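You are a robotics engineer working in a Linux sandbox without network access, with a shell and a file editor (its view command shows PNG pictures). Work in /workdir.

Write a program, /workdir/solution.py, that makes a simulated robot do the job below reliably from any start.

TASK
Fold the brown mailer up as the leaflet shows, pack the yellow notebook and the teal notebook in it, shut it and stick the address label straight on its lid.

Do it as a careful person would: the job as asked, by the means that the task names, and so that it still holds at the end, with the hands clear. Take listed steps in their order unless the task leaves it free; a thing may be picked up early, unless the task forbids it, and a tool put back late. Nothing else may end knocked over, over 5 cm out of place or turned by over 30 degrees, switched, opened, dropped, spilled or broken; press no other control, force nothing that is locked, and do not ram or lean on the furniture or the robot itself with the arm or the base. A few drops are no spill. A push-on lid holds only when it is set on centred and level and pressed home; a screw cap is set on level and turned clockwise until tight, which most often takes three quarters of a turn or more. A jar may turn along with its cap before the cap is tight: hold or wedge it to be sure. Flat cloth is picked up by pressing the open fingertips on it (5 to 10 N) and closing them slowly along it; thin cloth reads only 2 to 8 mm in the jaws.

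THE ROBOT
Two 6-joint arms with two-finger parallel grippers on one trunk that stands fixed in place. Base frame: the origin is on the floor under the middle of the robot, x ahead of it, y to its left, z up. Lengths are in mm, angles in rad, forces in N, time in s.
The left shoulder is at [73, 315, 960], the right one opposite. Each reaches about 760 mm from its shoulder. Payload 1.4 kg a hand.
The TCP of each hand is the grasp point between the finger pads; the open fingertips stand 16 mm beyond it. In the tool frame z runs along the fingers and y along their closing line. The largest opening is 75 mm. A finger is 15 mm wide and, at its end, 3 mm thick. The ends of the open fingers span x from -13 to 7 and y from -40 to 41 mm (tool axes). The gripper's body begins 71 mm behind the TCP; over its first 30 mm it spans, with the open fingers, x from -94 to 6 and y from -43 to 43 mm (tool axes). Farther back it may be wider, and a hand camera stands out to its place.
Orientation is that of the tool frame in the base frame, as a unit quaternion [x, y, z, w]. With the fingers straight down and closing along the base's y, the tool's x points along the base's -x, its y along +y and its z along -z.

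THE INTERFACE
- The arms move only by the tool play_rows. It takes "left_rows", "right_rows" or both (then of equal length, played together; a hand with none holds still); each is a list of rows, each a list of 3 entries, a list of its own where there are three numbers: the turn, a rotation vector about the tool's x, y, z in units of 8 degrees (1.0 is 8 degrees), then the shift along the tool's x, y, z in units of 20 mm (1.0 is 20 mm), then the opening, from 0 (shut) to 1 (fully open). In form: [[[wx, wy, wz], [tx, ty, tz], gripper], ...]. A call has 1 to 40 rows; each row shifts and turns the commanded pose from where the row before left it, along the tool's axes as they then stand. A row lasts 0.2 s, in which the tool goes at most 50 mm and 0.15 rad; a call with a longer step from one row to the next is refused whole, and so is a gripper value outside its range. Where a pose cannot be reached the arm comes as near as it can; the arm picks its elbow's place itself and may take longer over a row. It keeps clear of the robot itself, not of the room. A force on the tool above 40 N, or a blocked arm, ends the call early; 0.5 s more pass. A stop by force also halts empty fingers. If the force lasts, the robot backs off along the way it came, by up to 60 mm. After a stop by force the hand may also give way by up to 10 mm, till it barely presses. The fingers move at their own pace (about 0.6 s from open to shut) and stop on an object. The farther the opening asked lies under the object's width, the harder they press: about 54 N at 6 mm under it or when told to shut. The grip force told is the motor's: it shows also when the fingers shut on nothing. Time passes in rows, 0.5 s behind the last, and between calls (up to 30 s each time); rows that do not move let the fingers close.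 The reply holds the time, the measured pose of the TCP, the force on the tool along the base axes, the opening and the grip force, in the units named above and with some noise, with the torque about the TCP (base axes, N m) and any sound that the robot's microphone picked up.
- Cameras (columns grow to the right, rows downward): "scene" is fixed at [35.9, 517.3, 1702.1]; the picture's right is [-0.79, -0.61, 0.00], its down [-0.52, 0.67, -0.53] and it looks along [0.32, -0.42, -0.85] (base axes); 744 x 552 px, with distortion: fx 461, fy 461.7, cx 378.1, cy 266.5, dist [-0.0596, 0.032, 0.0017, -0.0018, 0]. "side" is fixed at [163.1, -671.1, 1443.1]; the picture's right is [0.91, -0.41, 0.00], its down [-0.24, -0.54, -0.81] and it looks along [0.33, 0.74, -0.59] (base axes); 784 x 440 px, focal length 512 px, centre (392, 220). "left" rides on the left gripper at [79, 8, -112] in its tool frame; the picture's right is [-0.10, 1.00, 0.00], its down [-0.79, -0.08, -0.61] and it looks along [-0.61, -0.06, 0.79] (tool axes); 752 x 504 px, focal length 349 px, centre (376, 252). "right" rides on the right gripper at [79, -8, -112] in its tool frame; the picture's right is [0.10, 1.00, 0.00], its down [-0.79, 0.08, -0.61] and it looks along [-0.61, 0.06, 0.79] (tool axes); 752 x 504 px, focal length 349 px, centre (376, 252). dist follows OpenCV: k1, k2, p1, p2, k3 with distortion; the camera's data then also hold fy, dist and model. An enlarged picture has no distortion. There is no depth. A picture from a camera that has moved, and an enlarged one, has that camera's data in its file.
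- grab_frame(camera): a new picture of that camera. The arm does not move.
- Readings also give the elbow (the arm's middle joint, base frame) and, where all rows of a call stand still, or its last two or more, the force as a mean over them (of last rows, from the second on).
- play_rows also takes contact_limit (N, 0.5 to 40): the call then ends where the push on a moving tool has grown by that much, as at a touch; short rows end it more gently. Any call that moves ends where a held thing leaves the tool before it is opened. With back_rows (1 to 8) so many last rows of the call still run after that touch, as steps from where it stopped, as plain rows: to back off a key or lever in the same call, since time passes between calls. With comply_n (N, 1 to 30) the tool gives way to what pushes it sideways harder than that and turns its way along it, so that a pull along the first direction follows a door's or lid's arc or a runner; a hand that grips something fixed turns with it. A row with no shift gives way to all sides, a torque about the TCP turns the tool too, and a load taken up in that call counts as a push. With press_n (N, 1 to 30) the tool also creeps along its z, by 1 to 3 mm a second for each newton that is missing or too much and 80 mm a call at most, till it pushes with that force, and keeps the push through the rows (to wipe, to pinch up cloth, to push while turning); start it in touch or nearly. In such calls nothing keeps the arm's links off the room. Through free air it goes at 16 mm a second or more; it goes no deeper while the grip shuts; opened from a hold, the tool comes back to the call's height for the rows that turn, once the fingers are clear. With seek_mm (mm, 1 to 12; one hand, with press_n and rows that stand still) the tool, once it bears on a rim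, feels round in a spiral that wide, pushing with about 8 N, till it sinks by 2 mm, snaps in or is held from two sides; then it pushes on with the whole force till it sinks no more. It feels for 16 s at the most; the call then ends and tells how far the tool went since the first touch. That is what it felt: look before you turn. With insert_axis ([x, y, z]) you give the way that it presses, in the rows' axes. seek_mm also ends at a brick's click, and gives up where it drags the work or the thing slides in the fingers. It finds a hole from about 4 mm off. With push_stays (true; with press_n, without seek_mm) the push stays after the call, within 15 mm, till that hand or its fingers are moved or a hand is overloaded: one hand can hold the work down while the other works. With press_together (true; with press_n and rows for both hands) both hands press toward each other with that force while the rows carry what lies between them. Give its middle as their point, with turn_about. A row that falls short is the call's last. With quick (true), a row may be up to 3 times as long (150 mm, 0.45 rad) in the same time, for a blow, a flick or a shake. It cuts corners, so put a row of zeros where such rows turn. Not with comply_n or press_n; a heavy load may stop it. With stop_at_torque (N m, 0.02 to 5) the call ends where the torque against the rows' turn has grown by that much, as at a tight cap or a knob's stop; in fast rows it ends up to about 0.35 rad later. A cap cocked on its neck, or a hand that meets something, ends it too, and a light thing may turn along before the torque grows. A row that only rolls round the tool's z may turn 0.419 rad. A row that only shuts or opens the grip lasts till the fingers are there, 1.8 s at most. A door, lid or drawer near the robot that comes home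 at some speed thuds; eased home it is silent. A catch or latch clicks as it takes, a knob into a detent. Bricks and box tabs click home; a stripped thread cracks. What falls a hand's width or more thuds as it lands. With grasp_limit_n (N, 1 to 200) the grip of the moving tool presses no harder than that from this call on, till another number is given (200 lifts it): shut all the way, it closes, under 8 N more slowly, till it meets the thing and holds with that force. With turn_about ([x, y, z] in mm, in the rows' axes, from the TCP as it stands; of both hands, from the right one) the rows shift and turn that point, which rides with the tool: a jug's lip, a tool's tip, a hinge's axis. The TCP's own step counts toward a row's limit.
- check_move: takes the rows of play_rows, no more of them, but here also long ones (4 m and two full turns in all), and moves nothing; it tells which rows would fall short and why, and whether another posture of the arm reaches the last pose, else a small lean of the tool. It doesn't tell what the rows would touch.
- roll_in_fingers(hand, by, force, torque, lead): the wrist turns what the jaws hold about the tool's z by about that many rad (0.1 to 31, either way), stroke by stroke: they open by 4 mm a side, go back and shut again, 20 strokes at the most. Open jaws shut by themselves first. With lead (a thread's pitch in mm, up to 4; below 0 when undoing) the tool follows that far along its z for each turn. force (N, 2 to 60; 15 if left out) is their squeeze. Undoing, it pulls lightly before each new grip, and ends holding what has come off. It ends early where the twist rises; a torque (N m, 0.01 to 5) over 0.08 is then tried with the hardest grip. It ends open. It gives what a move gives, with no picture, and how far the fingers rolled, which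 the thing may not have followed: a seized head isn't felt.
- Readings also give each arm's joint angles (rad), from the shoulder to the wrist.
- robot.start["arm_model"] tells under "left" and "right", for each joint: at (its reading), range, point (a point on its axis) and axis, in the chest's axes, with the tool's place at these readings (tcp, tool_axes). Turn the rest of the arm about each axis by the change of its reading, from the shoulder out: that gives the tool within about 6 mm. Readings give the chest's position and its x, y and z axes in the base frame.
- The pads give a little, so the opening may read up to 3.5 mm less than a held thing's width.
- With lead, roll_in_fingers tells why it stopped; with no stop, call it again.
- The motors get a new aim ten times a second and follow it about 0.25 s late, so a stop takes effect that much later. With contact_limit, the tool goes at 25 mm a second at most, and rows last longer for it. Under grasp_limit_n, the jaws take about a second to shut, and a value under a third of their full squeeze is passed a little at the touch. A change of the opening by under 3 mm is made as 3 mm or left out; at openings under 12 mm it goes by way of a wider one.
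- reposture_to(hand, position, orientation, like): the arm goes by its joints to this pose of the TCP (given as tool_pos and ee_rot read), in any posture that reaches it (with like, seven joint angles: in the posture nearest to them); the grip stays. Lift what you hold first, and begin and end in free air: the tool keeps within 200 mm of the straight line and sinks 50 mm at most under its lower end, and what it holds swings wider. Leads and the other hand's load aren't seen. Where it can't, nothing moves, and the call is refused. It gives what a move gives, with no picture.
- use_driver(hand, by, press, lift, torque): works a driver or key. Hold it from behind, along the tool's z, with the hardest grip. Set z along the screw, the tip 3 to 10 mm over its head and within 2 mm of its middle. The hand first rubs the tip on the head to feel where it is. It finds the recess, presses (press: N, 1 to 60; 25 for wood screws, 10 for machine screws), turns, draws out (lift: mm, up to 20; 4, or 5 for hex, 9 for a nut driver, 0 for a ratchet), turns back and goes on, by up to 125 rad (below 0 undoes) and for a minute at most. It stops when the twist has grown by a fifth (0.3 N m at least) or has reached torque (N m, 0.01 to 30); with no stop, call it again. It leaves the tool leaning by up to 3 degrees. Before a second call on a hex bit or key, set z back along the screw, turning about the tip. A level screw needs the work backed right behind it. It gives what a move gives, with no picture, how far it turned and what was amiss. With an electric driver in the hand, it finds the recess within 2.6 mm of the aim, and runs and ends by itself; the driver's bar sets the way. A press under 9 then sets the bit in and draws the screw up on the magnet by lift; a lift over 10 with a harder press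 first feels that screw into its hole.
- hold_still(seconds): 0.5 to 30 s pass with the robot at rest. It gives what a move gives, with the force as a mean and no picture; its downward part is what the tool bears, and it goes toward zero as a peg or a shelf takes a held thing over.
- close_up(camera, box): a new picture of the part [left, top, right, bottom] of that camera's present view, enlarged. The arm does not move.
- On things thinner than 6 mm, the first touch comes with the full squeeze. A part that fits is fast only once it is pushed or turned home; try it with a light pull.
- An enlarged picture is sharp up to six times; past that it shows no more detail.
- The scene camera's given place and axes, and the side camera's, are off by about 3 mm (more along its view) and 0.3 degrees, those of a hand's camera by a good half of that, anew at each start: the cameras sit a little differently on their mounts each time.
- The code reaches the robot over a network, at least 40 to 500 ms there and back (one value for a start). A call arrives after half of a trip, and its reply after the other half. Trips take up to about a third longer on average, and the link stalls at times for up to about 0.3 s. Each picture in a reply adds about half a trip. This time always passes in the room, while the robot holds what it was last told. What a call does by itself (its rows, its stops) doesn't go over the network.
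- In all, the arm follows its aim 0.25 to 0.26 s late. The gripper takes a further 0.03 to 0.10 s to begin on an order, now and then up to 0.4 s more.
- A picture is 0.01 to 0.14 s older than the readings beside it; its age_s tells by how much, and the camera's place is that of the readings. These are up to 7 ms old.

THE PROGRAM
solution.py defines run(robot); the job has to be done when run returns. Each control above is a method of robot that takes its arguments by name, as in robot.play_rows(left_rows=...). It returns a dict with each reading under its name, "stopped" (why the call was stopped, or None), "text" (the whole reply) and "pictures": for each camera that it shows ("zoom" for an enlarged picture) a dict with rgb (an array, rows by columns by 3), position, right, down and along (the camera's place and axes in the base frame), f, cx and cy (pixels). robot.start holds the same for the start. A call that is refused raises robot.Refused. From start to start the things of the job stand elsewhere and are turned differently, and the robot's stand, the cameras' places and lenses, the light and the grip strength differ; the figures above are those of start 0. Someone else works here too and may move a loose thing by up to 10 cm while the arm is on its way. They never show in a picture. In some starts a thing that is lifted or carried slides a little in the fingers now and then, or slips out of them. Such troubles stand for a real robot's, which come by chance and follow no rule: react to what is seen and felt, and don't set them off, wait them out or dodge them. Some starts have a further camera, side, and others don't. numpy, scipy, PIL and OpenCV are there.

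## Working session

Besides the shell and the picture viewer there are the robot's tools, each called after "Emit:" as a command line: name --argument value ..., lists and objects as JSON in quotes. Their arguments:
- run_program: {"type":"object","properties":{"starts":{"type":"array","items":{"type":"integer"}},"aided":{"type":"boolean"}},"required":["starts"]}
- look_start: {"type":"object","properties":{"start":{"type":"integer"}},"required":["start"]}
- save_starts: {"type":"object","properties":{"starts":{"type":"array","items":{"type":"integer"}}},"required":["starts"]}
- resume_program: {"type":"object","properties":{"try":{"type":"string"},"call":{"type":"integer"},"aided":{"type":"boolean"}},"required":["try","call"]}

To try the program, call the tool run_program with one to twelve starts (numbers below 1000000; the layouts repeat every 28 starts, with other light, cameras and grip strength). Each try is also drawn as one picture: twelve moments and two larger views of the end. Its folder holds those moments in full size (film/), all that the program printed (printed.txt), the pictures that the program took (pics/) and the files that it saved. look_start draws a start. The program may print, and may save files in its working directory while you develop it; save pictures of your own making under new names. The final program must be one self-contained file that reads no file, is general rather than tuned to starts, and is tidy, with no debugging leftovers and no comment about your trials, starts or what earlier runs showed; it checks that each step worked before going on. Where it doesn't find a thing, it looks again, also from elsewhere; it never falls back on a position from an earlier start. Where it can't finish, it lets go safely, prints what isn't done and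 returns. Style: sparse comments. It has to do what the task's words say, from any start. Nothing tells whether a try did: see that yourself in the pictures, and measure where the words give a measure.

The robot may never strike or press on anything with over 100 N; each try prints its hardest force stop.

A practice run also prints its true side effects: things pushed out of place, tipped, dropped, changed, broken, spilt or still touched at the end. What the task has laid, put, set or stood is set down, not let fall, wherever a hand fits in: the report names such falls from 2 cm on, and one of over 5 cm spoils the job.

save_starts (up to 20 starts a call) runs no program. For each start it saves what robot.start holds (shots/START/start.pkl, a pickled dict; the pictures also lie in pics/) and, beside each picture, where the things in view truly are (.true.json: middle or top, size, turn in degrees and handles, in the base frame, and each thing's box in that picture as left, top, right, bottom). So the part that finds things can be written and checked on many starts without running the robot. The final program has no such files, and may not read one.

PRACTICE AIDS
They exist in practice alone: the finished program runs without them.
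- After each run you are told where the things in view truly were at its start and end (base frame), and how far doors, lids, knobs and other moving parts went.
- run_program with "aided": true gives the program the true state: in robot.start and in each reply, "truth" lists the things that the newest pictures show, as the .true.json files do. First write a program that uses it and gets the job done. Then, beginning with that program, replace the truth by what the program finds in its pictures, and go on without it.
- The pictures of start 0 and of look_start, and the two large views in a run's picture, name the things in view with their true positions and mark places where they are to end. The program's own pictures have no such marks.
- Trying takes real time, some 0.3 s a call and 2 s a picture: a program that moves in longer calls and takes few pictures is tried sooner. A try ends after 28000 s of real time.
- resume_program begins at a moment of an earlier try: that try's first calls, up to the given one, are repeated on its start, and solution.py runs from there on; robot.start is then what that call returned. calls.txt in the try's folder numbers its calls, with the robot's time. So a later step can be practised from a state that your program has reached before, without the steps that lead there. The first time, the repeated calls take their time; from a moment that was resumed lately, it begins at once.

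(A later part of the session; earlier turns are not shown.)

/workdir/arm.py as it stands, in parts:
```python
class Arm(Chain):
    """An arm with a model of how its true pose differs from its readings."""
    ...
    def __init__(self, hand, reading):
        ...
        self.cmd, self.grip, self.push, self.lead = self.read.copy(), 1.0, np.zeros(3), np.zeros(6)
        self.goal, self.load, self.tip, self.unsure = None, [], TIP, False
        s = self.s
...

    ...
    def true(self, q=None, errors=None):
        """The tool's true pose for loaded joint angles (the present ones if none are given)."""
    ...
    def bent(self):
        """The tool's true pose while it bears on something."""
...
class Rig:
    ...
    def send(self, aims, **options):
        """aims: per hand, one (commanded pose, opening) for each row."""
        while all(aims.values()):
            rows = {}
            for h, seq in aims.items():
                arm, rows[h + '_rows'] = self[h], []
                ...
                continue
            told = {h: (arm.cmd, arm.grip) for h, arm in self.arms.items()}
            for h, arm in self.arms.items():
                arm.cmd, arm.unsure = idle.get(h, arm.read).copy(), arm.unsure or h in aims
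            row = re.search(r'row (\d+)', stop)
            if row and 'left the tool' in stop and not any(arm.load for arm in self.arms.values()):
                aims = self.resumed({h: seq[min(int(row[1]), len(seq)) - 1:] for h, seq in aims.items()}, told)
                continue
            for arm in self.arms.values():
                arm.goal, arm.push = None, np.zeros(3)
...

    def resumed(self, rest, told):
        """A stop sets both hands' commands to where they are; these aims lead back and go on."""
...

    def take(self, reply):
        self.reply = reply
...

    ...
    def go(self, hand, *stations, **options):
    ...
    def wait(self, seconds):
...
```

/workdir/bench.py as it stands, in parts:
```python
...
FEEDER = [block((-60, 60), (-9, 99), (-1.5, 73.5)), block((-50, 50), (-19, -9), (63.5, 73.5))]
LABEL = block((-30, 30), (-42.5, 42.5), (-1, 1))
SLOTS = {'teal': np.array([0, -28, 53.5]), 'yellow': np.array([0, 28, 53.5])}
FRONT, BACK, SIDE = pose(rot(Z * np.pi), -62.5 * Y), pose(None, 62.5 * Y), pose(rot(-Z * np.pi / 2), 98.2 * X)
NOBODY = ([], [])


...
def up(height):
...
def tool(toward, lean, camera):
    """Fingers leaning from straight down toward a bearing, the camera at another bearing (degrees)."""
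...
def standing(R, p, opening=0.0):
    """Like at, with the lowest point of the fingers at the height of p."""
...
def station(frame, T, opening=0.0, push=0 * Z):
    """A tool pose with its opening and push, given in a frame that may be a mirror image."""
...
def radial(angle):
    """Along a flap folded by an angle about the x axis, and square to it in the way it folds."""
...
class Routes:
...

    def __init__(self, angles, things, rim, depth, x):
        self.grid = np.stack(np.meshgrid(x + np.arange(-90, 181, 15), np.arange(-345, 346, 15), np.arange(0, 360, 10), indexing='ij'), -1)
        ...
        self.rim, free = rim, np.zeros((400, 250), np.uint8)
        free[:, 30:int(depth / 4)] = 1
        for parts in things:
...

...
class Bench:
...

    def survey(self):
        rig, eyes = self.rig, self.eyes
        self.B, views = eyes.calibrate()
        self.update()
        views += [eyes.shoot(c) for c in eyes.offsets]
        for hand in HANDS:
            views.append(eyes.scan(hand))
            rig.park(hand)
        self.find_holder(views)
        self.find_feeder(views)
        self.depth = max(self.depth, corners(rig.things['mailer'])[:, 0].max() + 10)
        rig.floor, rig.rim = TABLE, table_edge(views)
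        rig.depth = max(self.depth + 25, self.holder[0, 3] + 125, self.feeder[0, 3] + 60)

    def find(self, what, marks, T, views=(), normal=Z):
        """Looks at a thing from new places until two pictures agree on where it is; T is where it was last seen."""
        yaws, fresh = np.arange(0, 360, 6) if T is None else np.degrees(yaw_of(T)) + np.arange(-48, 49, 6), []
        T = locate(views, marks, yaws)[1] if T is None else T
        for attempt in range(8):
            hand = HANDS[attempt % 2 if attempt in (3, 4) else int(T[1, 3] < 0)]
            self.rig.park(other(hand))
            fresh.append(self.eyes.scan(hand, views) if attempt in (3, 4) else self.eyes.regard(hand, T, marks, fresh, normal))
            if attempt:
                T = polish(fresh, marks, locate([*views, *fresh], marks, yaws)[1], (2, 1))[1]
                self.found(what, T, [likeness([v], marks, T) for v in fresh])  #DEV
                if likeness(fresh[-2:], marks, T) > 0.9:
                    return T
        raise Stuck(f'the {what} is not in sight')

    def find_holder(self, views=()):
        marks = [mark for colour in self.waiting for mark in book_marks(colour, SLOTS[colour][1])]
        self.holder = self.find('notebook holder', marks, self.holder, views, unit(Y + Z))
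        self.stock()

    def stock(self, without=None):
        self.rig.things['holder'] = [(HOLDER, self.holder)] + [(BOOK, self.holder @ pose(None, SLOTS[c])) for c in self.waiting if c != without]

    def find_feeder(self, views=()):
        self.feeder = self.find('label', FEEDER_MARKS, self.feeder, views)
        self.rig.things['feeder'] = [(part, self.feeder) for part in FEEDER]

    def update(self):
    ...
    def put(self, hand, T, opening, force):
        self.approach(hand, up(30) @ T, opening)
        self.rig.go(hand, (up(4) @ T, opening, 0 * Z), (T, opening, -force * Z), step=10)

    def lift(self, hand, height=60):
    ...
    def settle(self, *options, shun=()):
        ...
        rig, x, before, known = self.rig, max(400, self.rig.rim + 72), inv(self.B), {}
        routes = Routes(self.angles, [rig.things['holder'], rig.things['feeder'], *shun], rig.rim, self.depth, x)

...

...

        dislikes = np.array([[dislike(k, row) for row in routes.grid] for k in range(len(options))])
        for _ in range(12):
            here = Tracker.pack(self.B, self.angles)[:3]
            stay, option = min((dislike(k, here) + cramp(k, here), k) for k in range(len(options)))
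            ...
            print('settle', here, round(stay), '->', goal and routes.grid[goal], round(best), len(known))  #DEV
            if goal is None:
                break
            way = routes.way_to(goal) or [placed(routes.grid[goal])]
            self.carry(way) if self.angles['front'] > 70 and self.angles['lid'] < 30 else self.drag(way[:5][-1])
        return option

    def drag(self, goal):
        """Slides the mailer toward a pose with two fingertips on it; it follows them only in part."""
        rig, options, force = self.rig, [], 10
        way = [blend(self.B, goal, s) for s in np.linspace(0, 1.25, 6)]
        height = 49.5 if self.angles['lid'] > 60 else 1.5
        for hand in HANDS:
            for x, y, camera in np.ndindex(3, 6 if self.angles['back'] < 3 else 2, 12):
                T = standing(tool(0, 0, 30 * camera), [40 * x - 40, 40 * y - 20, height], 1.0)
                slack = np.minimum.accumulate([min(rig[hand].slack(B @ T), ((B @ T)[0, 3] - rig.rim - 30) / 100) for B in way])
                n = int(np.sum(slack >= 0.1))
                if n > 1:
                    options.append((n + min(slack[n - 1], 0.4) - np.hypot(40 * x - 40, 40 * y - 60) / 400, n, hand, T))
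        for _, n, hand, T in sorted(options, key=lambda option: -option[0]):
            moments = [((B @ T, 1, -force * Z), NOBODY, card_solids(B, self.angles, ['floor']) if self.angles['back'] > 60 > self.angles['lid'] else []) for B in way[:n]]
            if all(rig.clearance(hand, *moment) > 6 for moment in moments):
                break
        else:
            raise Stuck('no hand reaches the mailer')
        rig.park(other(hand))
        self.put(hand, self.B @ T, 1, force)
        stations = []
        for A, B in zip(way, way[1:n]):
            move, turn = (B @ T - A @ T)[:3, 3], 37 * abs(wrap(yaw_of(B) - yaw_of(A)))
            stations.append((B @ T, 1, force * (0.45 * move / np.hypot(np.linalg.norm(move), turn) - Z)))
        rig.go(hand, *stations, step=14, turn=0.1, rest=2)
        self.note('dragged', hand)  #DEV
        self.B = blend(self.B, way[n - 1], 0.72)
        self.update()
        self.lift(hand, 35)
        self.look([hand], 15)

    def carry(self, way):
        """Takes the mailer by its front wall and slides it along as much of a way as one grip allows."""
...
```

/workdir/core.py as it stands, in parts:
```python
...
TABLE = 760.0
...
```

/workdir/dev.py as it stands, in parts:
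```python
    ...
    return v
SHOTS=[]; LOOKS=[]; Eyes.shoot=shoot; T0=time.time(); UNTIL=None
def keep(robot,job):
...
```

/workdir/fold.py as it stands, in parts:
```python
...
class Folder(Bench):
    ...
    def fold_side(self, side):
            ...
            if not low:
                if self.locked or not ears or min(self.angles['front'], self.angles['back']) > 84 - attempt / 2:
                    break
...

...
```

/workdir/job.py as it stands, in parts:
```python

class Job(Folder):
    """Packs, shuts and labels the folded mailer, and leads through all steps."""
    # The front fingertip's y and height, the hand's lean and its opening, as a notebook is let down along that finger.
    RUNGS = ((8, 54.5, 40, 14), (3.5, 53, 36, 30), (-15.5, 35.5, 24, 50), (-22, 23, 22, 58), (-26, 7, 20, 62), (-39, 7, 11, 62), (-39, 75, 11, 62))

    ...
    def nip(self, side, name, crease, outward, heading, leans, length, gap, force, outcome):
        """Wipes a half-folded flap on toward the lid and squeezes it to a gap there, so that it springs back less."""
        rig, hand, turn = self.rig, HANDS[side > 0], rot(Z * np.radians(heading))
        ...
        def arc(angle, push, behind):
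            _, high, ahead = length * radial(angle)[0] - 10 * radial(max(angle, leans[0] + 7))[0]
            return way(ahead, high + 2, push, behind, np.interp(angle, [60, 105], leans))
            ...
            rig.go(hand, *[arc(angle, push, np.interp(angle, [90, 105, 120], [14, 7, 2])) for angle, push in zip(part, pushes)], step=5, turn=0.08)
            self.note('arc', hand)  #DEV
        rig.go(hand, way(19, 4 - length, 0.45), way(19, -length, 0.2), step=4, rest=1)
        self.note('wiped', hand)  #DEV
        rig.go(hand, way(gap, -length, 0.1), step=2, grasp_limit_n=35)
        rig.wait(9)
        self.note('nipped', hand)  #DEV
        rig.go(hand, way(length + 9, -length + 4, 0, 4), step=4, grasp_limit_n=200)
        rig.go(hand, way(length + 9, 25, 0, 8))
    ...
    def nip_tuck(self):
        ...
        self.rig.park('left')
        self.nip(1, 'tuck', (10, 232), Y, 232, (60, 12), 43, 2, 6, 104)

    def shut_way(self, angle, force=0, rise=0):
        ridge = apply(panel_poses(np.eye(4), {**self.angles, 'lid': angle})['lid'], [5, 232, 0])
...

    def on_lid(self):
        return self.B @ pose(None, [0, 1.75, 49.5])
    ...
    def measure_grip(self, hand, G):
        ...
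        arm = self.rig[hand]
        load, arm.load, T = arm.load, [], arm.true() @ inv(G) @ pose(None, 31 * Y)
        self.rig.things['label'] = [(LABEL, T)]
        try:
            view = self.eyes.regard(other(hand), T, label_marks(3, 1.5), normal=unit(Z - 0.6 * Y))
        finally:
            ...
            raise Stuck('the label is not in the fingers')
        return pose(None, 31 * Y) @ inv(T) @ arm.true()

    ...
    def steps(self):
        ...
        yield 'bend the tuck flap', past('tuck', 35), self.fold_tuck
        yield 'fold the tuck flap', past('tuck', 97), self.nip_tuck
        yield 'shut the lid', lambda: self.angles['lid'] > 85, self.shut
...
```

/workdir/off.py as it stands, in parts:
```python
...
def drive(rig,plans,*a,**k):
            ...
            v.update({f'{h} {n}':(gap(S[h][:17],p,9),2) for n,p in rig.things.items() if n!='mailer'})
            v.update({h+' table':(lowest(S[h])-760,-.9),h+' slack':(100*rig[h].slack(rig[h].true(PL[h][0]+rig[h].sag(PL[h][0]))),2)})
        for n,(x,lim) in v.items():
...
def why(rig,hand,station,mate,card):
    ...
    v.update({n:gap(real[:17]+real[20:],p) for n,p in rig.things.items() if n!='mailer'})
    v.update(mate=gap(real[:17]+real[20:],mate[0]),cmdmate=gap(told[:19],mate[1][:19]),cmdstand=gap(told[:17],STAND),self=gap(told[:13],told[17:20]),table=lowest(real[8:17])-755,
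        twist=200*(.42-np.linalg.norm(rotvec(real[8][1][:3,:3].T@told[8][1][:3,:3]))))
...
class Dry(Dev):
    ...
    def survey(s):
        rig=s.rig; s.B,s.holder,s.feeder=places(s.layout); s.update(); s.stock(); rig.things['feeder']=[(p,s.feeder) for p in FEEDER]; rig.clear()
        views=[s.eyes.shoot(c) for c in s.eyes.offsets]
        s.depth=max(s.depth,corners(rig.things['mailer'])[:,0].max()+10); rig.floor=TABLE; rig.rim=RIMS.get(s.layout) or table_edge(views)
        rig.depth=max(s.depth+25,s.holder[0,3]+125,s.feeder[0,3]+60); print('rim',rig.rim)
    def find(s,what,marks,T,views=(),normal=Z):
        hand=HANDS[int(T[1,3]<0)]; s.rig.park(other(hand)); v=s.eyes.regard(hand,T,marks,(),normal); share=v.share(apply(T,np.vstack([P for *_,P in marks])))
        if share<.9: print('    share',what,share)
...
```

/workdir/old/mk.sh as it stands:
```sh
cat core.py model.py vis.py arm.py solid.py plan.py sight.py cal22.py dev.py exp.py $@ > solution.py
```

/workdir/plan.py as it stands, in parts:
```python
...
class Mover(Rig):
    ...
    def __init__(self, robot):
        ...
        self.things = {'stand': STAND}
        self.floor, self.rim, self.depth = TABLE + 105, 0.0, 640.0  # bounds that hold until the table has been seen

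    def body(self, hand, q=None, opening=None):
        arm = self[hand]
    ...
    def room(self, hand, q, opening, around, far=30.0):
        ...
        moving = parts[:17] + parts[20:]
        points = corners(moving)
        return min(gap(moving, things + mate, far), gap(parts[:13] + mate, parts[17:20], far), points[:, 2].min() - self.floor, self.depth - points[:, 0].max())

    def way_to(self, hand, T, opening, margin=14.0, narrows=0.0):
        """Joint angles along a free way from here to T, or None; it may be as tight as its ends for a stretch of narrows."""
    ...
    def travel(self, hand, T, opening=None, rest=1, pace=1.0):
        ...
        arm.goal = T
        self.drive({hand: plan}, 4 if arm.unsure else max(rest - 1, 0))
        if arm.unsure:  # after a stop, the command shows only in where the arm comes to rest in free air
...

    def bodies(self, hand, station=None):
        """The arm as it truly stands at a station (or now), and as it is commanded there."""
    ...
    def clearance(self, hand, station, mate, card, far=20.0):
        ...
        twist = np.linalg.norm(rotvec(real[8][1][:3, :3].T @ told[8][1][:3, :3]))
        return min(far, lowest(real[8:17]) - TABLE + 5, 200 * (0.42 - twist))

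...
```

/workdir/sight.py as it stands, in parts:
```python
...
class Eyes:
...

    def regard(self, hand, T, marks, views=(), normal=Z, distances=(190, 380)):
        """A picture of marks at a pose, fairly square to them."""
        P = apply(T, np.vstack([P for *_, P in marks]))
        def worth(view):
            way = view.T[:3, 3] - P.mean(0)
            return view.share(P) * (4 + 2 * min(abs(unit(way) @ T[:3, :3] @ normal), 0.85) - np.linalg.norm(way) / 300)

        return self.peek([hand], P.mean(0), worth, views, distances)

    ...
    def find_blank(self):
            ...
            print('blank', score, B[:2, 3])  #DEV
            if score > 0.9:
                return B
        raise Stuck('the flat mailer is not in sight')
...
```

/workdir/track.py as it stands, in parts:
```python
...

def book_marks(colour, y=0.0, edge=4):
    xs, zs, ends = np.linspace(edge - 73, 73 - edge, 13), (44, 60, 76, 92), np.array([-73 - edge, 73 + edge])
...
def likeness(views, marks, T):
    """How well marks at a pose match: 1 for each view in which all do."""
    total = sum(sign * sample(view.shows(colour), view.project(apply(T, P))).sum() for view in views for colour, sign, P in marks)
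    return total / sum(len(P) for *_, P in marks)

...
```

```bash
cd /workdir; python - <<'E'
def sub(f,*pairs):
    s=open(f).read()
    for a,b in zip(pairs[::2],pairs[1::2]):
        assert s.count(a)==1,(f,s.count(a),a[:70])
        s=s.replace(a,b)
    open(f,'w').write(s)
open('/workdir/ed.py','w').write('''def sub(f,*pairs):
    s=open('/workdir/'+f).read()
    for a,b in zip(pairs[::2],pairs[1::2]):
        assert s.count(a)==1,(f,s.count(a),a[:70])
        s=s.replace(a,b)
    open('/workdir/'+f,'w').write(s)
def cut(f,a,b,new):
    s=open('/workdir/'+f).read(); i=s.index(a); j=s.index(b,i) if b else len(s); assert s.count(a)==1,a
    open('/workdir/'+f,'w').write(s[:i]+new+s[j:])
''')
from ed import *
sub('arm.py',
"self.goal, self.load, self.tip, self.unsure = None, [], TIP, False","self.goal, self.load, self.tip, self.rests = None, [], TIP, 20",
"""        while all(aims.values()):
            rows = {}
""","""        while all(aims.values()):
            aims, rows = self.spaced(aims), {}
""",
"arm.cmd, arm.unsure = idle.get(h, arm.read).copy(), arm.unsure or h in aims","arm.cmd, arm.rests = idle.get(h, arm.read).copy(), 0 if h in aims else min(arm.rests, 2)",
"""                aims = self.resumed({h: seq[min(int(row[1]), len(seq)) - 1:] for h, seq in aims.items()}, told)
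                continue
""","""                rest = {h: seq[min(int(row[1]), len(seq)) - 1:] for h, seq in aims.items()}
                aims = {h: rest.get(h, [told[h]] * max(map(len, rest.values()))) for h in HANDS}
                continue
""",
"            told = {h: (arm.cmd, arm.grip) for h, arm in self.arms.items()}\n","            told = {h: (arm.cmd, arm.grip) for h, arm in self.arms.items()}  # a stop sets both hands' commands to where they are\n")
cut('arm.py',"    def resumed(self","    def take(self",'''    def spaced(self, aims):
        """The aims with more rows put in where a step is too long."""
        out, last = {h: [] for h in aims}, {h: self[h].cmd for h in aims}
        for row in zip(*aims.values()):
            steps = [inv(last[h]) @ T for h, (T, _) in zip(aims, row)]
            length = max(max(np.linalg.norm(D[:3, 3]) / 48, np.linalg.norm(rotvec(D[:3, :3])) / 0.145) for D in steps)
            n = 1 if length < 1 else int(1.6 * length) + 1
            for h, (T, opening) in zip(aims, row):
                out[h] += [(blend(last[h], T, k / n), opening) for k in range(1, n + 1)]
                last[h] = T
        return out

''')
sub('plan.py',
"        self.floor, self.rim, self.depth = TABLE + 105, 0.0, 640.0  # bounds that hold until the table has been seen\n",
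"""        self.floor, self.rim, self.depth = TABLE + 105, 0.0, 640.0  # bounds that hold until the table has been seen
        self.wall = max(445, corners(self.body('left'))[:, 1].max())
""",
"""        points = corners(moving)
        return min(gap(moving, things + mate, far), gap(parts[:13] + mate, parts[17:20], far), points[:, 2].min() - self.floor, self.depth - points[:, 0].max())
""","""        points = corners(moving)
        far = min(far, self.depth - points[:, 0].max(), self.wall - corners(parts)[:, 1].max(), points[:, 2].min() - self.floor)
        return min(far, gap(moving, things + mate, max(far, 1)), gap(parts[:13] + mate, parts[17:20], max(far, 1)))
""",
"return min(far, lowest(real[8:17]) - TABLE + 5, 200 * (0.42 - twist))","return min(far, lowest(real[8:17]) - TABLE + 5, self.wall - corners(real)[:, 1].max(), 200 * (0.42 - twist))")
cut('plan.py',"        self.drive({hand: plan}, 4 if arm.unsure","    def bodies(",'''        self.drive({hand: plan}, 4 if arm.rests < 2 else max(rest - 1, 1))
        arm.rests += 1  # after a stop, the command shows only in where the arm comes to rest in free air
        if arm.rests < 4: print('resync', hand, (arm.fk(arm.q + arm.DRAG * arm.way) - arm.cmd)[:3, 3])  #DEV
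        arm.cmd = blend(arm.cmd, arm.fk(arm.q + arm.DRAG * arm.way), 1 / arm.rests)
        if arm.rests < 3:
            self.drive({hand: plan[-1:]}, rest)

''')
sub('track.py',
'''    total = sum(sign * sample(view.shows(colour), view.project(apply(T, P))).sum() for view in views for colour, sign, P in marks)
    return total''','''    total = 0.0
    for view in views:
        cover = 4 * np.sign(apply(inv(T), view.T[:3, 3])[1]) * Y  # a notebook shows the side that faces the camera
        total += sum(sign * sample(view.shows(colour), view.project(apply(T, P + cover * (colour in SLOTS)))).sum() for colour, sign, P in marks)
    return total''',
"def book_marks(","SLOTS = {'teal': np.array([0, -28, 53.5]), 'yellow': np.array([0, 28, 53.5])}\n\n\ndef book_marks(")
sub('sight.py',
'''    def regard(self, hand, T, marks, views=(), normal=Z, distances=(190, 380)):
        """A picture of marks at a pose, fairly square to them."""''','''    def regard(self, hand, T, marks, views=(), normal=Z, square=0.85):
        """A picture of marks at a pose; square is the cosine to their normal that is enough."""''',
"(4 + 2 * min(abs(unit(way) @ T[:3, :3] @ normal), 0.85) - np.linalg.norm(way) / 300)","(6 - 5 * max(square - abs(unit(way) @ T[:3, :3] @ normal), 0) - np.linalg.norm(way) / 300)",
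"return self.peek([hand], P.mean(0), worth, views, distances)","return self.peek([hand], P.mean(0), worth, views, (190, 380))",
"            if score > 0.9:\n","            if score > 0.9:\n")
sub('bench.py',
"SLOTS = {'teal': np.array([0, -28, 53.5]), 'yellow': np.array([0, 28, 53.5])}\n","",
"def __init__(self, angles, things, rim, depth, x):","def __init__(self, angles, things, rim, depth, left, x):",
"free[:, 30:int(depth / 4)] = 1","free[:int(left / 4) + 200, 30:int(depth / 4)] = 1",
"rig.rim, self.depth, x)","rig.rim, self.depth, rig.wall - 15, x)",
"""        self.rig.go(hand, (up(4) @ T, opening, 0 * Z), (T, opening, -force * Z), step=10)
""","""        above, touching = (up(4) @ T, opening, 0 * Z), (T, opening, -1.5 * Z)
        self.rig.go(hand, above, above, touching, touching, touching, (T, opening, -force * Z), step=10)
""",
"""            if goal is None:
                break
            way = routes""","""            if goal is None or moves > 11 and stay < best + 40:
                return option
            way = routes""",
"        for _ in range(12):\n            here","        for moves in range(14):\n            here",
"else self.drag(way[:5][-1])\n        return option\n","else self.drag(way[:6][-1])\n        raise Stuck('the mailer does not get to where the hands have room')\n")
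cut('bench.py',"    def survey(self):","    def stock(",'''    def survey(self):
        rig, eyes, views = self.rig, self.eyes, []
        if self.B is None:
            self.B, views = eyes.calibrate()
            self.update()
            self.depth = max(self.depth, corners(rig.things['mailer'])[:, 0].max() + 10)
            self.widen(rig.things['mailer'])
        views += [eyes.shoot(c) for c in eyes.offsets]
        for hand in HANDS:
            views.append(eyes.scan(hand))
            rig.park(hand)
        rig.rim = rig.rim or table_edge(views)
        self.find_holder(views)
        self.find_feeder(views)
        rig.floor, rig.depth = TABLE, max(self.depth + 25, self.holder[0, 3] + 125, self.feeder[0, 3] + 60)

    def widen(self, parts):
        """The room's wall is some way beyond whatever stands on the table."""
        self.rig.wall = max(self.rig.wall, corners(parts)[:, 1].max() + 45)

    def find(self, what, marks, T, views, *sight):
        """Looks at a thing from new places until two pictures agree on where it is; T is where it was last seen."""
        yaws, fresh = np.arange(0, 360, 6) if T is None else np.degrees(yaw_of(T)) + np.arange(-48, 49, 6), []
        T = locate(views, marks, yaws)[1] if T is None else T
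        for attempt in range(8):
            hand = HANDS[attempt % 2 if attempt in (4, 5) else int(T[1, 3] < 0)]
            self.rig.park(other(hand))
            fresh.append(self.eyes.scan(hand, views) if attempt in (4, 5) else self.eyes.regard(hand, T, marks, fresh, *sight))
            T = locate([*views, *fresh], marks, yaws)[1]
            best = sorted(fresh, key=lambda view: likeness([view], marks, T))[-2:]
            score, T = polish(best, marks, T, (2, 1))
            self.found(what, T, [likeness([v], marks, T) for v in fresh])  #DEV
            if score > 1 and likeness(best[:1], marks, T) > 0.3:
                return T
        raise Stuck(f'the {what} is not in sight')

    def find_holder(self, views=()):
        marks = [mark for colour in self.waiting for mark in book_marks(colour, SLOTS[colour][1])]
        self.holder = self.find('notebook holder', marks, self.holder, views, Y, 0.6)
        self.stock()
        self.widen(self.rig.things['holder'])

''')
cut('bench.py',"    def drag(self","    def carry(",'''    def drag(self, goal):
        """Slides the mailer toward a pose with two fingertips on it. It follows only in part, and turns only while it slides, so they go in loops."""
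        rig, options, force = self.rig, [], 10
        way = [blend(self.B, goal, s) for s in np.linspace(0, 1.25, 6)]
        height = 49.5 if self.angles['lid'] > 60 else 1.5
        for hand in HANDS:
            for x, y, camera in np.ndindex(3, 6 if self.angles['back'] < 3 else 2, 12):
                T = standing(tool(0, 0, 30 * camera), [40 * x - 40, 40 * y - 20, height], 1.0)
                slack = np.minimum.accumulate([min(rig[hand].slack(B @ T), ((B @ T)[0, 3] - rig.rim - 45) / 100) for B in way])
                n = int(np.sum(slack >= 0.1))
                if n > 1:
                    options.append((n + 2 * min(slack[n - 1], 0.4) - np.hypot(40 * x - 40, 40 * y - 60) / 400, n, hand, T))
        for _, n, hand, T in sorted(options, key=lambda option: -option[0]):
            moments = [((B @ T, 1, -force * Z), NOBODY, card_solids(B, self.angles, ['floor']) if self.angles['back'] > 60 > self.angles['lid'] else []) for B in way[:n]]
            if all(rig.clearance(hand, *moment) > 6 for moment in moments):
                break
        else:
            raise Stuck('no hand reaches the mailer')
        rig.park(other(hand))
        self.put(hand, self.B @ T, 1, force)
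        end = way[n - 1]
        loops = np.ceil(max(280 * abs(wrap(yaw_of(end) - yaw_of(self.B))) - np.linalg.norm((end @ T - self.B @ T)[:3, 3]) - 20, 0) / 130)
        poses = [pose(None, rot(2 * np.pi * loops * s * Z)[0] * min(22, 90 * loops * min(s, 1 - s))) @ blend(self.B, end, s) @ T for s in np.linspace(0, 1, int(10 * loops) + n)]
        rig.go(hand, *[(B, 1, force * (0.42 * unit((B - A)[:3, 3]) - Z)) for A, B in zip(poses, poses[1:])], step=16, rest=2)
        self.note(f'dragged {loops} to {Tracker.pack(end, self.angles)[:3]}', hand)  #DEV
        self.B = blend(self.B, end, 0.72)
        self.update()
        self.lift(hand, 35)
        self.look([hand], 15)

''')
sub('fold.py',"min(self.angles['front'], self.angles['back']) > 84 - attempt / 2","min(self.angles['front'], self.angles['back']) > 83.5 - attempt")
sub('job.py',
"length * radial(angle)[0] - 10 * radial(","length * radial(angle)[0] - 12 * radial(",
"""            self.note('arc', hand)  #DEV
        rig.go(hand, way(19, 4""","""            self.note('arc', hand)  #DEV
            if rig[hand].width > 75 * rig[hand].grip + 9:
                raise Stuck('the flap has slipped off the fingertip')
        if gap is None:
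            rig.wait(1.5)
            return rig.go(hand, arc(120, 0.4, 2), arc(100, 0, 9), arc(72, 0, 14), up(40) @ arc(72, 0, 14)[0], step=7)
        rig.go(hand, way(19, 4""",
'''so that it springs back less."""''','''if one is given, so that it springs back less."""''',
"(60, 12), 43, 2, 6, 104)","(60, 12), 43, None, 6, 77)",
"past('tuck', 97)","past('tuck', 66)",
"""        load, arm.load, T = arm.load, [], arm.true() @ inv(G) @ pose(None, 31 * Y)
""","""        load, arm.load, T = arm.load, [], arm.true() @ inv(G) @ SAG
""",
"label_marks(3, 1.5), normal=unit(Z - 0.6 * Y))","label_marks(3, 1.5), (), T[2, :3], 0.98)",
"return pose(None, 31 * Y) @ inv(T) @ arm.true()","return SAG @ inv(T) @ arm.goal",
"\n\nclass Job(Folder):","\n\nSAG = pose(rot(-0.1 * X)) @ pose(None, 31 * Y)  # from the grip to the middle of the hanging label\n\n\nclass Job(Folder):")
cut('job.py',"    def shut_way(","    def on_lid(",'''    def shut_way(self, lid, tuck, force=0, lean=None):
        """Two fingertips astride the lid's front crease, on the tuck flap and on the lid; with a lean, the hand is turned about the one on the lid."""
        P, half = panel_poses(np.eye(4), {**self.angles, 'lid': lid, 'tuck': tuck}), np.radians(90 - tuck / 2)
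        gap = 54 * np.sin(half) + 3 * np.cos(half)
        tip, middle = (apply(P['tuck'], [5, 259, -1.5]), gap / 2) if lean is None else (apply(P['lid'], [5, 205, -1.5]), -gap / 2)
        lean = max(lid - np.degrees(half), np.interp(lid, [5, 25], [10, 0])) if lean is None else lean
        T = standing(tool(180, np.interp(lid, [10, 45, 70], [38, 24, 10]), 0), middle * Y, gap / 75)
        return station(self.B, pose(rot(X * np.radians(lean)), tip) @ T, gap / 75, -force * Z)

    def shut(self):
        """Bears straight down on the lid, which doesn't push the mailer away, and pinches the tuck flap in until it is behind the front wall."""
        rig, hand, way, arm = self.rig, 'right', self.shut_way, self.rig['right']
        self.face(*[([hand], way(*moment)) for moment in ((5, 80, 3), (45, 90, 3), (77, 128, 3), (91, 91, 10, -10))])
        rig.park('left')
        start, tuck = self.angles['lid'], min(self.angles['tuck'], 110)
        self.approach(hand, up(30) @ way(start, tuck)[0], way(start, tuck)[1])
        self.expect(lid=(0, 90, 95))
        rig.go(hand, way(start, tuck), way(start, tuck, 3.5), step=8)
        pinch = np.clip(start + 10, 44, 66)
        for part in np.array_split(np.linspace(start, pinch, 10)[1:], 3):
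            rig.go(hand, *[way(lid, np.interp(lid, [start, start + 15], [tuck, max(tuck, 90)]), 3.5) for lid in part], step=6, rest=1)
            self.note(f'lid {part[-1]:.0f}', hand)  #DEV
        for part in np.array_split(np.linspace(0, 1, 7)[1:], 2):
            rig.go(hand, *[way(pinch + 6 * s, max(tuck, 90 + 38 * s), 3.2) for s in part], step=3, turn=0.04, rest=1)
            self.note(f"pinch {rig.reply[hand + '_grasp_force']}", hand)  #DEV
        for part in np.array_split(np.linspace(pinch + 6, 77, 7)[1:], 2):
            rig.go(hand, *[way(lid, 128, 3) for lid in part], step=5, turn=0.05, rest=1)
            self.note(f"lid {part[-1]:.0f} {rig.reply[hand + '_grasp_force']}", hand)  #DEV
        for moment in ((77, 119, 3, 38), (78, 111, 3, 25), (80, 100, 3.5, 10), (86, 91, 4, -5), (91, 91, 5, -10)):
            rig.go(hand, way(*moment), step=5, turn=0.07, rest=1)
            self.note(f'free {moment[0]} {moment[3]}', hand)  #DEV
        if (arm.bent() - arm.goal)[2, 3] < 18:
            rig.go(hand, way(91, 91, 11, -10))
            rig.wait(8)
            self.note('pressed', hand)  #DEV
        T = arm.true()
        rig.go(hand, (T, None, 0 * Z), up(15) @ T, up(70) @ T, step=6)

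''')
sub('dev.py',"SHOTS=[]; LOOKS=[];","Mover.wall=500; Arm.rests=3\nSHOTS=[]; LOOKS=[];")
sub('off.py',"s.update(); s.stock(); rig.things['feeder']=[(p,s.feeder) for p in FEEDER]; rig.clear()","s.update(); s.stock(); rig.things['feeder']=[(p,s.feeder) for p in FEEDER]; s.widen(rig.things['mailer']); rig.clear(); s.widen(rig.things['holder'])",
"print('rim',rig.rim)","print('rim',rig.rim,'wall',round(rig.wall))",
"def find(s,what,marks,T,views=(),normal=Z):","def find(s,what,marks,T,views,*sight):","marks,(),normal)","marks,(),*sight)",
"v.update({h+' table':","v.update({h+' wall':(rig.wall-corners(S[h])[:,1].max(),-1.5),h+' table':",
"table=lowest(real[8:17])-755,","table=lowest(real[8:17])-755,wall=rig.wall-corners(real)[:,1].max(),")
E
grep -n "unsure" *.py | cut -c1-120; bash dryall.sh "1,13" "20,27"; bash dsum.sh 200
```

```text
dev.py:72:        r=s.rig.robot; t=f"look q={q:.2f} n={fit.sought.sum():.0f} {''.join(v.camera[:2] for v in views)}{'' i
solution.py:329:        self.goal, self.load, self.tip, self.unsure = None, [], TIP, False
solution.py:418:                arm.cmd, arm.unsure = idle.get(h, arm.read).copy(), arm.unsure or h in aims
solution.py:668:        self.drive({hand: plan}, 4 if arm.unsure else max(rest - 1, 0))
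solution.py:669:        if arm.unsure:  # after a stop, the command shows only in where the arm comes to rest in free ai
solution.py:671:            arm.cmd, arm.unsure = arm.fk(arm.q + arm.DRAG * arm.way), False
solution.py:2321:        r=s.rig.robot; t=f"look q={q:.2f} n={fit.sought.sum():.0f} {''.join(v.camera[:2] for v in views
######## 1
rim 301.5 wall 445
settle [ 530.4 -132.2   33.2] 6082 -> [415 -90  10] 14 13
settle [ 453.5 -107.7   21.3] 26 -> [415 -90  10] 9 15
    why left [50. 28.] [{'reach': -93}, {'twist': -11}]
    why left [ 55.2   4.7 211.3  24.7  25.6] [{'mate': 7}, {}, {}, {}, {'mate': 8}, {}]
settle [418.9 -91.8  11.1] 18354 -> [400   0 270] 13 2
    why right [-55.    1.5 -46.2  18.6] [{'j6': -4, 'card tuck': -19}, {'j4': 5, 'reach': -1}, {}, {}, {}, {'card wingR': -8}, {'card lid': -23, 'card tuck': -30, 'card wingR': -19}, {'j6': -4, 'card 
    no way right 14.0 8 ([0.49, 0.21, 1.66, 0.91, 1.29, 0.4], {}) ([0.32, 0.39, 2.07, 0.49, 1.48, 0.33], {'mailer': 7})
settle [400.   0. -90.] 214 -> [400 -60 270] 9 12
    no way right 14.0 6 ([-0.3, -0.22, 1.88, 1.19, 1.48, -0.29], {}) ([0.42, 0.31, 2.28, 0.01, 1.4, 0.57], {'mailer': 4})
######## 13
rim 310.5 wall 445
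settle [ 543.9 -161.7  109.2] 51747 -> [ 400 -180   10] 24 12
settle [ 468.4 -178.2   55.9] 6721 -> [ 400 -180   10] 18 14
    why left [78. 28.] [{'reach': -152}, {'reach': -32, 'twist': -24}]
    no way left 14.0 4 ([-0.3, -0.22, 1.88, 1.19, 1.48, -0.29], {}) ([1.07, 1.15, 0.71, 0.95, 2.01, 1.06], {'mailer': -1})
settle [ 406.8 -179.8   14.6] 11417 -> [400 -60 270] 23 2
    why left [ 6.9 -4.3 -2.5 15.4] [{}, {'reach': -111, 'card lid': -11, 'card tuck': -29}, {'reach': -105, 'card lid': -14, 'card tuck': -24}, {'reach': -106, 'card tuck': -1}, {'reach': -83}, {'reac
settle [400. -60. -90.] 351 -> [ 400 -105  270] 15 9
    no way right 14.0 6 ([-0.3, -0.22, 1.88, 1.19, 1.48, -0.29], {}) ([0.31, 0.27, 2.27, 0.19, 1.47, 0.57], {'mailer': 5})
######## 20
rim 352.5 wall 445
settle [528.5 -68.3  47. ] 9660 -> [ 424.5 -150.    10. ] 13 3
settle [ 448.4 -128.3   22.7] 24 -> [ 424.5 -150.    10. ] 8 5
    why left [78. 28.] [{'reach': -132, 'rim': 7}, {'twist': -18, 'rim': 6}]
    no way left 14.0 4 ([-0.3, -0.22, 1.88, 1.19, 1.48, -0.29], {}) ([0.98, 1.04, 0.9, 0.91, 1.9, 1.23], {'mailer': -1})
settle [ 426.9 -147.8   11.3] 16736 -> [424.5  15.  290. ] 25 3
    why left [ 7.9 -2.6 -3.1 13.3] [{}, {'reach': -112, 'card lid': 5, 'card tuck': -8}, {'reach': -105, 'card lid': 2, 'card tuck': -10}, {'reach': -86}, {'reach': -62}, {'reach': 7}, {}, {}]
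settle [424.5  15.  -70. ] 1367 -> [ 424.5 -135.   270. ] 32 89
    no way right 14.0 5 ([-0.3, -0.22, 1.88, 1.19, 1.48, -0.29], {}) ([0.19, 0.31, 2.25, 0.09, 1.37, 0.45], {'mailer': 5})
    no way right 14.0 8 ([0.19, 0.2, 2.19, 0.26, 1.37, 0.45], {'mailer': 5}) ([-0.3, -0.22, 1.88, 1.19, 1.48, -0.29], {})
    no way right 14.0 8 ([-0.3, -0.22, 1.88, 1.19, 1.48, -0.29], {}) ([0.23, 0.18, 2.45, -0.21, 1.42, 0.29], {'mailer': 10})
settle [ 424.5 -135.   -90. ] 17 -> [424.5   0.  270. ] 6 2
######## 27
rim 262.5 wall 445
settle [442.2 -94.1  66.3] 9512 -> [ 400 -120   10] 16 11
    why left [50. 28.] [{'reach': -108}, {'twist': -17}]
settle [ 404.2 -117.4   15.6] 13998 -> [400  15 270] 13 2
    why left [ 55.  -25.  -37.6  13.9] [{}, {'reach': 1}, {}, {}, {}, {}, {}, {'card tuck': -6}]
    why right [-54.9   6.8 -10.   21.3] [{'j6': -3, 'card tuck': -21}, {'j4': -1, 'reach': 0}, {}, {}, {}, {'card wingR': -17}, {'card lid': -10, 'card tuck': -1, 'card wingR': -33}, {'j6': -3, 'card 
settle [400. -15. -70.] 17 -> [400  15 270] 2 3
    no way right 14.0 9 ([0.27, 0.22, 2.11, 0.25, 0.82, 1.08], {}) ([0.36, 0.41, 2.04, 0.49, 1.49, 0.37], {'mailer': 7})
settle [400.  15. -90.] 198 -> [400  45 280] 16 57
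    no way right 14.0 6 ([-0.3, -0.22, 1.88, 1.19, 1.48, -0.29], {}) ([0.64, 0.51, 1.95, 0.14, 1.33, 0.38], {'mailer': 6})
settle [400.  45. -80.] 815 -> [400 -15 270] 7 2
```

```bash
cd /workdir
cat st.py; python mk.py st.py 63 1 10; (TB=1 Q=1 nohup python off.py "0,2,3,4,5,6,7,8,9,10,11,12,14,15,16,17,18,19,21,22,23,24,25,26" > /tmp/d0.txt 2>&1 &) ; : > /tmp/d1.txt
```

```text
try 063_start1 call 523
```

Emit:
resume_program --try "063_start1" --call 523 --aided true

```text
start 1: the program ran to its end; ended at 1776 s after 158 calls; force stops 1, the hardest at 40 N; side effects: none; picture: runs/064_start1/film.png
truly, at the start (base frame, mm): brown mailer middle [531.0, -132.0, 761.0], turned 33.0 degrees; yellow notebook middle [559.0, 272.0, 815.0], turned 180.0 degrees; brown mailer inside top [528.0, -129.0, 763.0], turned 33.0 degrees; teal notebook middle [555.0, 216.0, 815.0], turned 180.0 degrees; address label middle [431.0, -350.0, 835.0], turned -124.0 degrees; brown mailer left back ear middle [381.0, -128.0, 761.0], turned to 0.0 degrees (shut 90.0, open 0.0); brown mailer tuck flap middle [392.0, 79.0, 761.0], turned to -0.0 degrees (shut 90.0, open 0.0); brown mailer left lid wing middle [348.0, -44.0, 761.0], turned to 0.0 degrees (shut 90.0, open 0.0); brown mailer left inner wall middle [383.0, -229.0, 761.0], turned to 0.0 degrees (shut 90.0, open 0.0); brown mailer left wall top middle [405.0, -214.0, 761.0], turned to 0.0 degrees (shut 90.0, open 0.0); brown mailer left outer wall middle [428.0, -199.0, 761.0], turned to 0.0 degrees (shut 90.0, open 0.0); brown mailer lid middle [437.0, 11.0, 761.0], turned to -0.0 degrees (shut 90.0, open 0.0); brown mailer back wall middle [483.0, -60.0, 761.0], turned to -0.0 degrees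 (shut 90.0, open 0.0); brown mailer left front ear middle [475.0, -271.0, 761.0], turned to -0.0 degrees (shut 90.0, open 0.0); brown mailer right lid wing middle [523.0, 70.0, 761.0], turned to 0.0 degrees (shut 90.0, open 0.0); label feeder middle [464.0, -372.0, 797.0], turned -124.0 degrees
truly, at the end (base frame, mm): brown mailer middle [411.0, -1.0, 761.0], turned -91.0 degrees; yellow notebook middle [424.0, 4.0, 774.0], turned -1.0 degrees; brown mailer inside top [415.0, -1.0, 763.0], turned -91.0 degrees; teal notebook middle [423.0, -1.0, 767.0], turned -1.0 degrees; address label middle [411.0, 3.0, 809.0], turned -91.0 degrees; label feeder middle [464.0, -372.0, 797.0], turned -124.0 degrees; brown mailer right wall top middle [410.0, -96.0, 810.0], turned to 80.3 degrees (shut 90.0, open 0.0); brown mailer right front ear middle [375.0, -96.0, 784.0], turned to 89.5 degrees (shut 90.0, open 0.0); brown mailer left wall top middle [413.0, 94.0, 810.0], turned to 80.6 degrees (shut 90.0, open 0.0); brown mailer right outer wall middle [410.0, -100.0, 786.0], turned to 89.5 degrees (shut 90.0, open 0.0); brown mailer right inner wall middle [410.0, -92.0, 787.0], turned to 98.7 degrees (shut 90.0, open 0.0); brown mailer left outer wall middle [413.0, 98.0, 786.0], turned to 89.5 degrees (shut 90.0, open 0.0); brown mailer right lid wing middle [409.0, -87.0, 790.0], turned to 92.1 degrees (shut 90.0, open 0.0); sample holder middle [557.0, 246.0, 776.0], turned -94.0 degrees; brown mailer left inner wall middle [413.0, 90.0, 787.0], turned to 98.5 degrees (shut 90.0, open 0.0); brown mailer left lid wing middle [412.0, 86.0, 790.0], turned to 90.1 degrees (shut 90.0, open 0.0)
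truly, parts that move: brown mailer left back ear turns from 90 (shut) to 0 (open) degrees: 0 at the start, -25.7 to 149.2 on the way, 89.6 at the end; brown mailer tuck flap turns from 90 (shut) to 0 (open) degrees: -0 at the start, -0.1 to 131.9 on the way, 88.2 at the end; brown mailer left lid wing turns from 90 (shut) to 0 (open) degrees: 0 at the start, -1.9 to 151.1 on the way, 90.1 at the end; brown mailer left inner wall turns from 90 (shut) to 0 (open) degrees: 0 at the start, 0 to 110.4 on the way, 98.5 at the end; brown mailer left wall top turns from 90 (shut) to 0 (open) degrees: 0 at the start, 0 to 98.2 on the way, 80.6 at the end; brown mailer left outer wall turns from 90 (shut) to 0 (open) degrees: 0 at the start, 0 to 90.5 on the way, 89.5 at the end; brown mailer lid turns from 90 (shut) to 0 (open) degrees: -0 at the start, -4.1 to 91.3 on the way, 91.2 at the end; brown mailer back wall turns from 90 (shut) to 0 (open) degrees: -0 at the start, -0 to 145.3 on the way, 90.9 at the end
```

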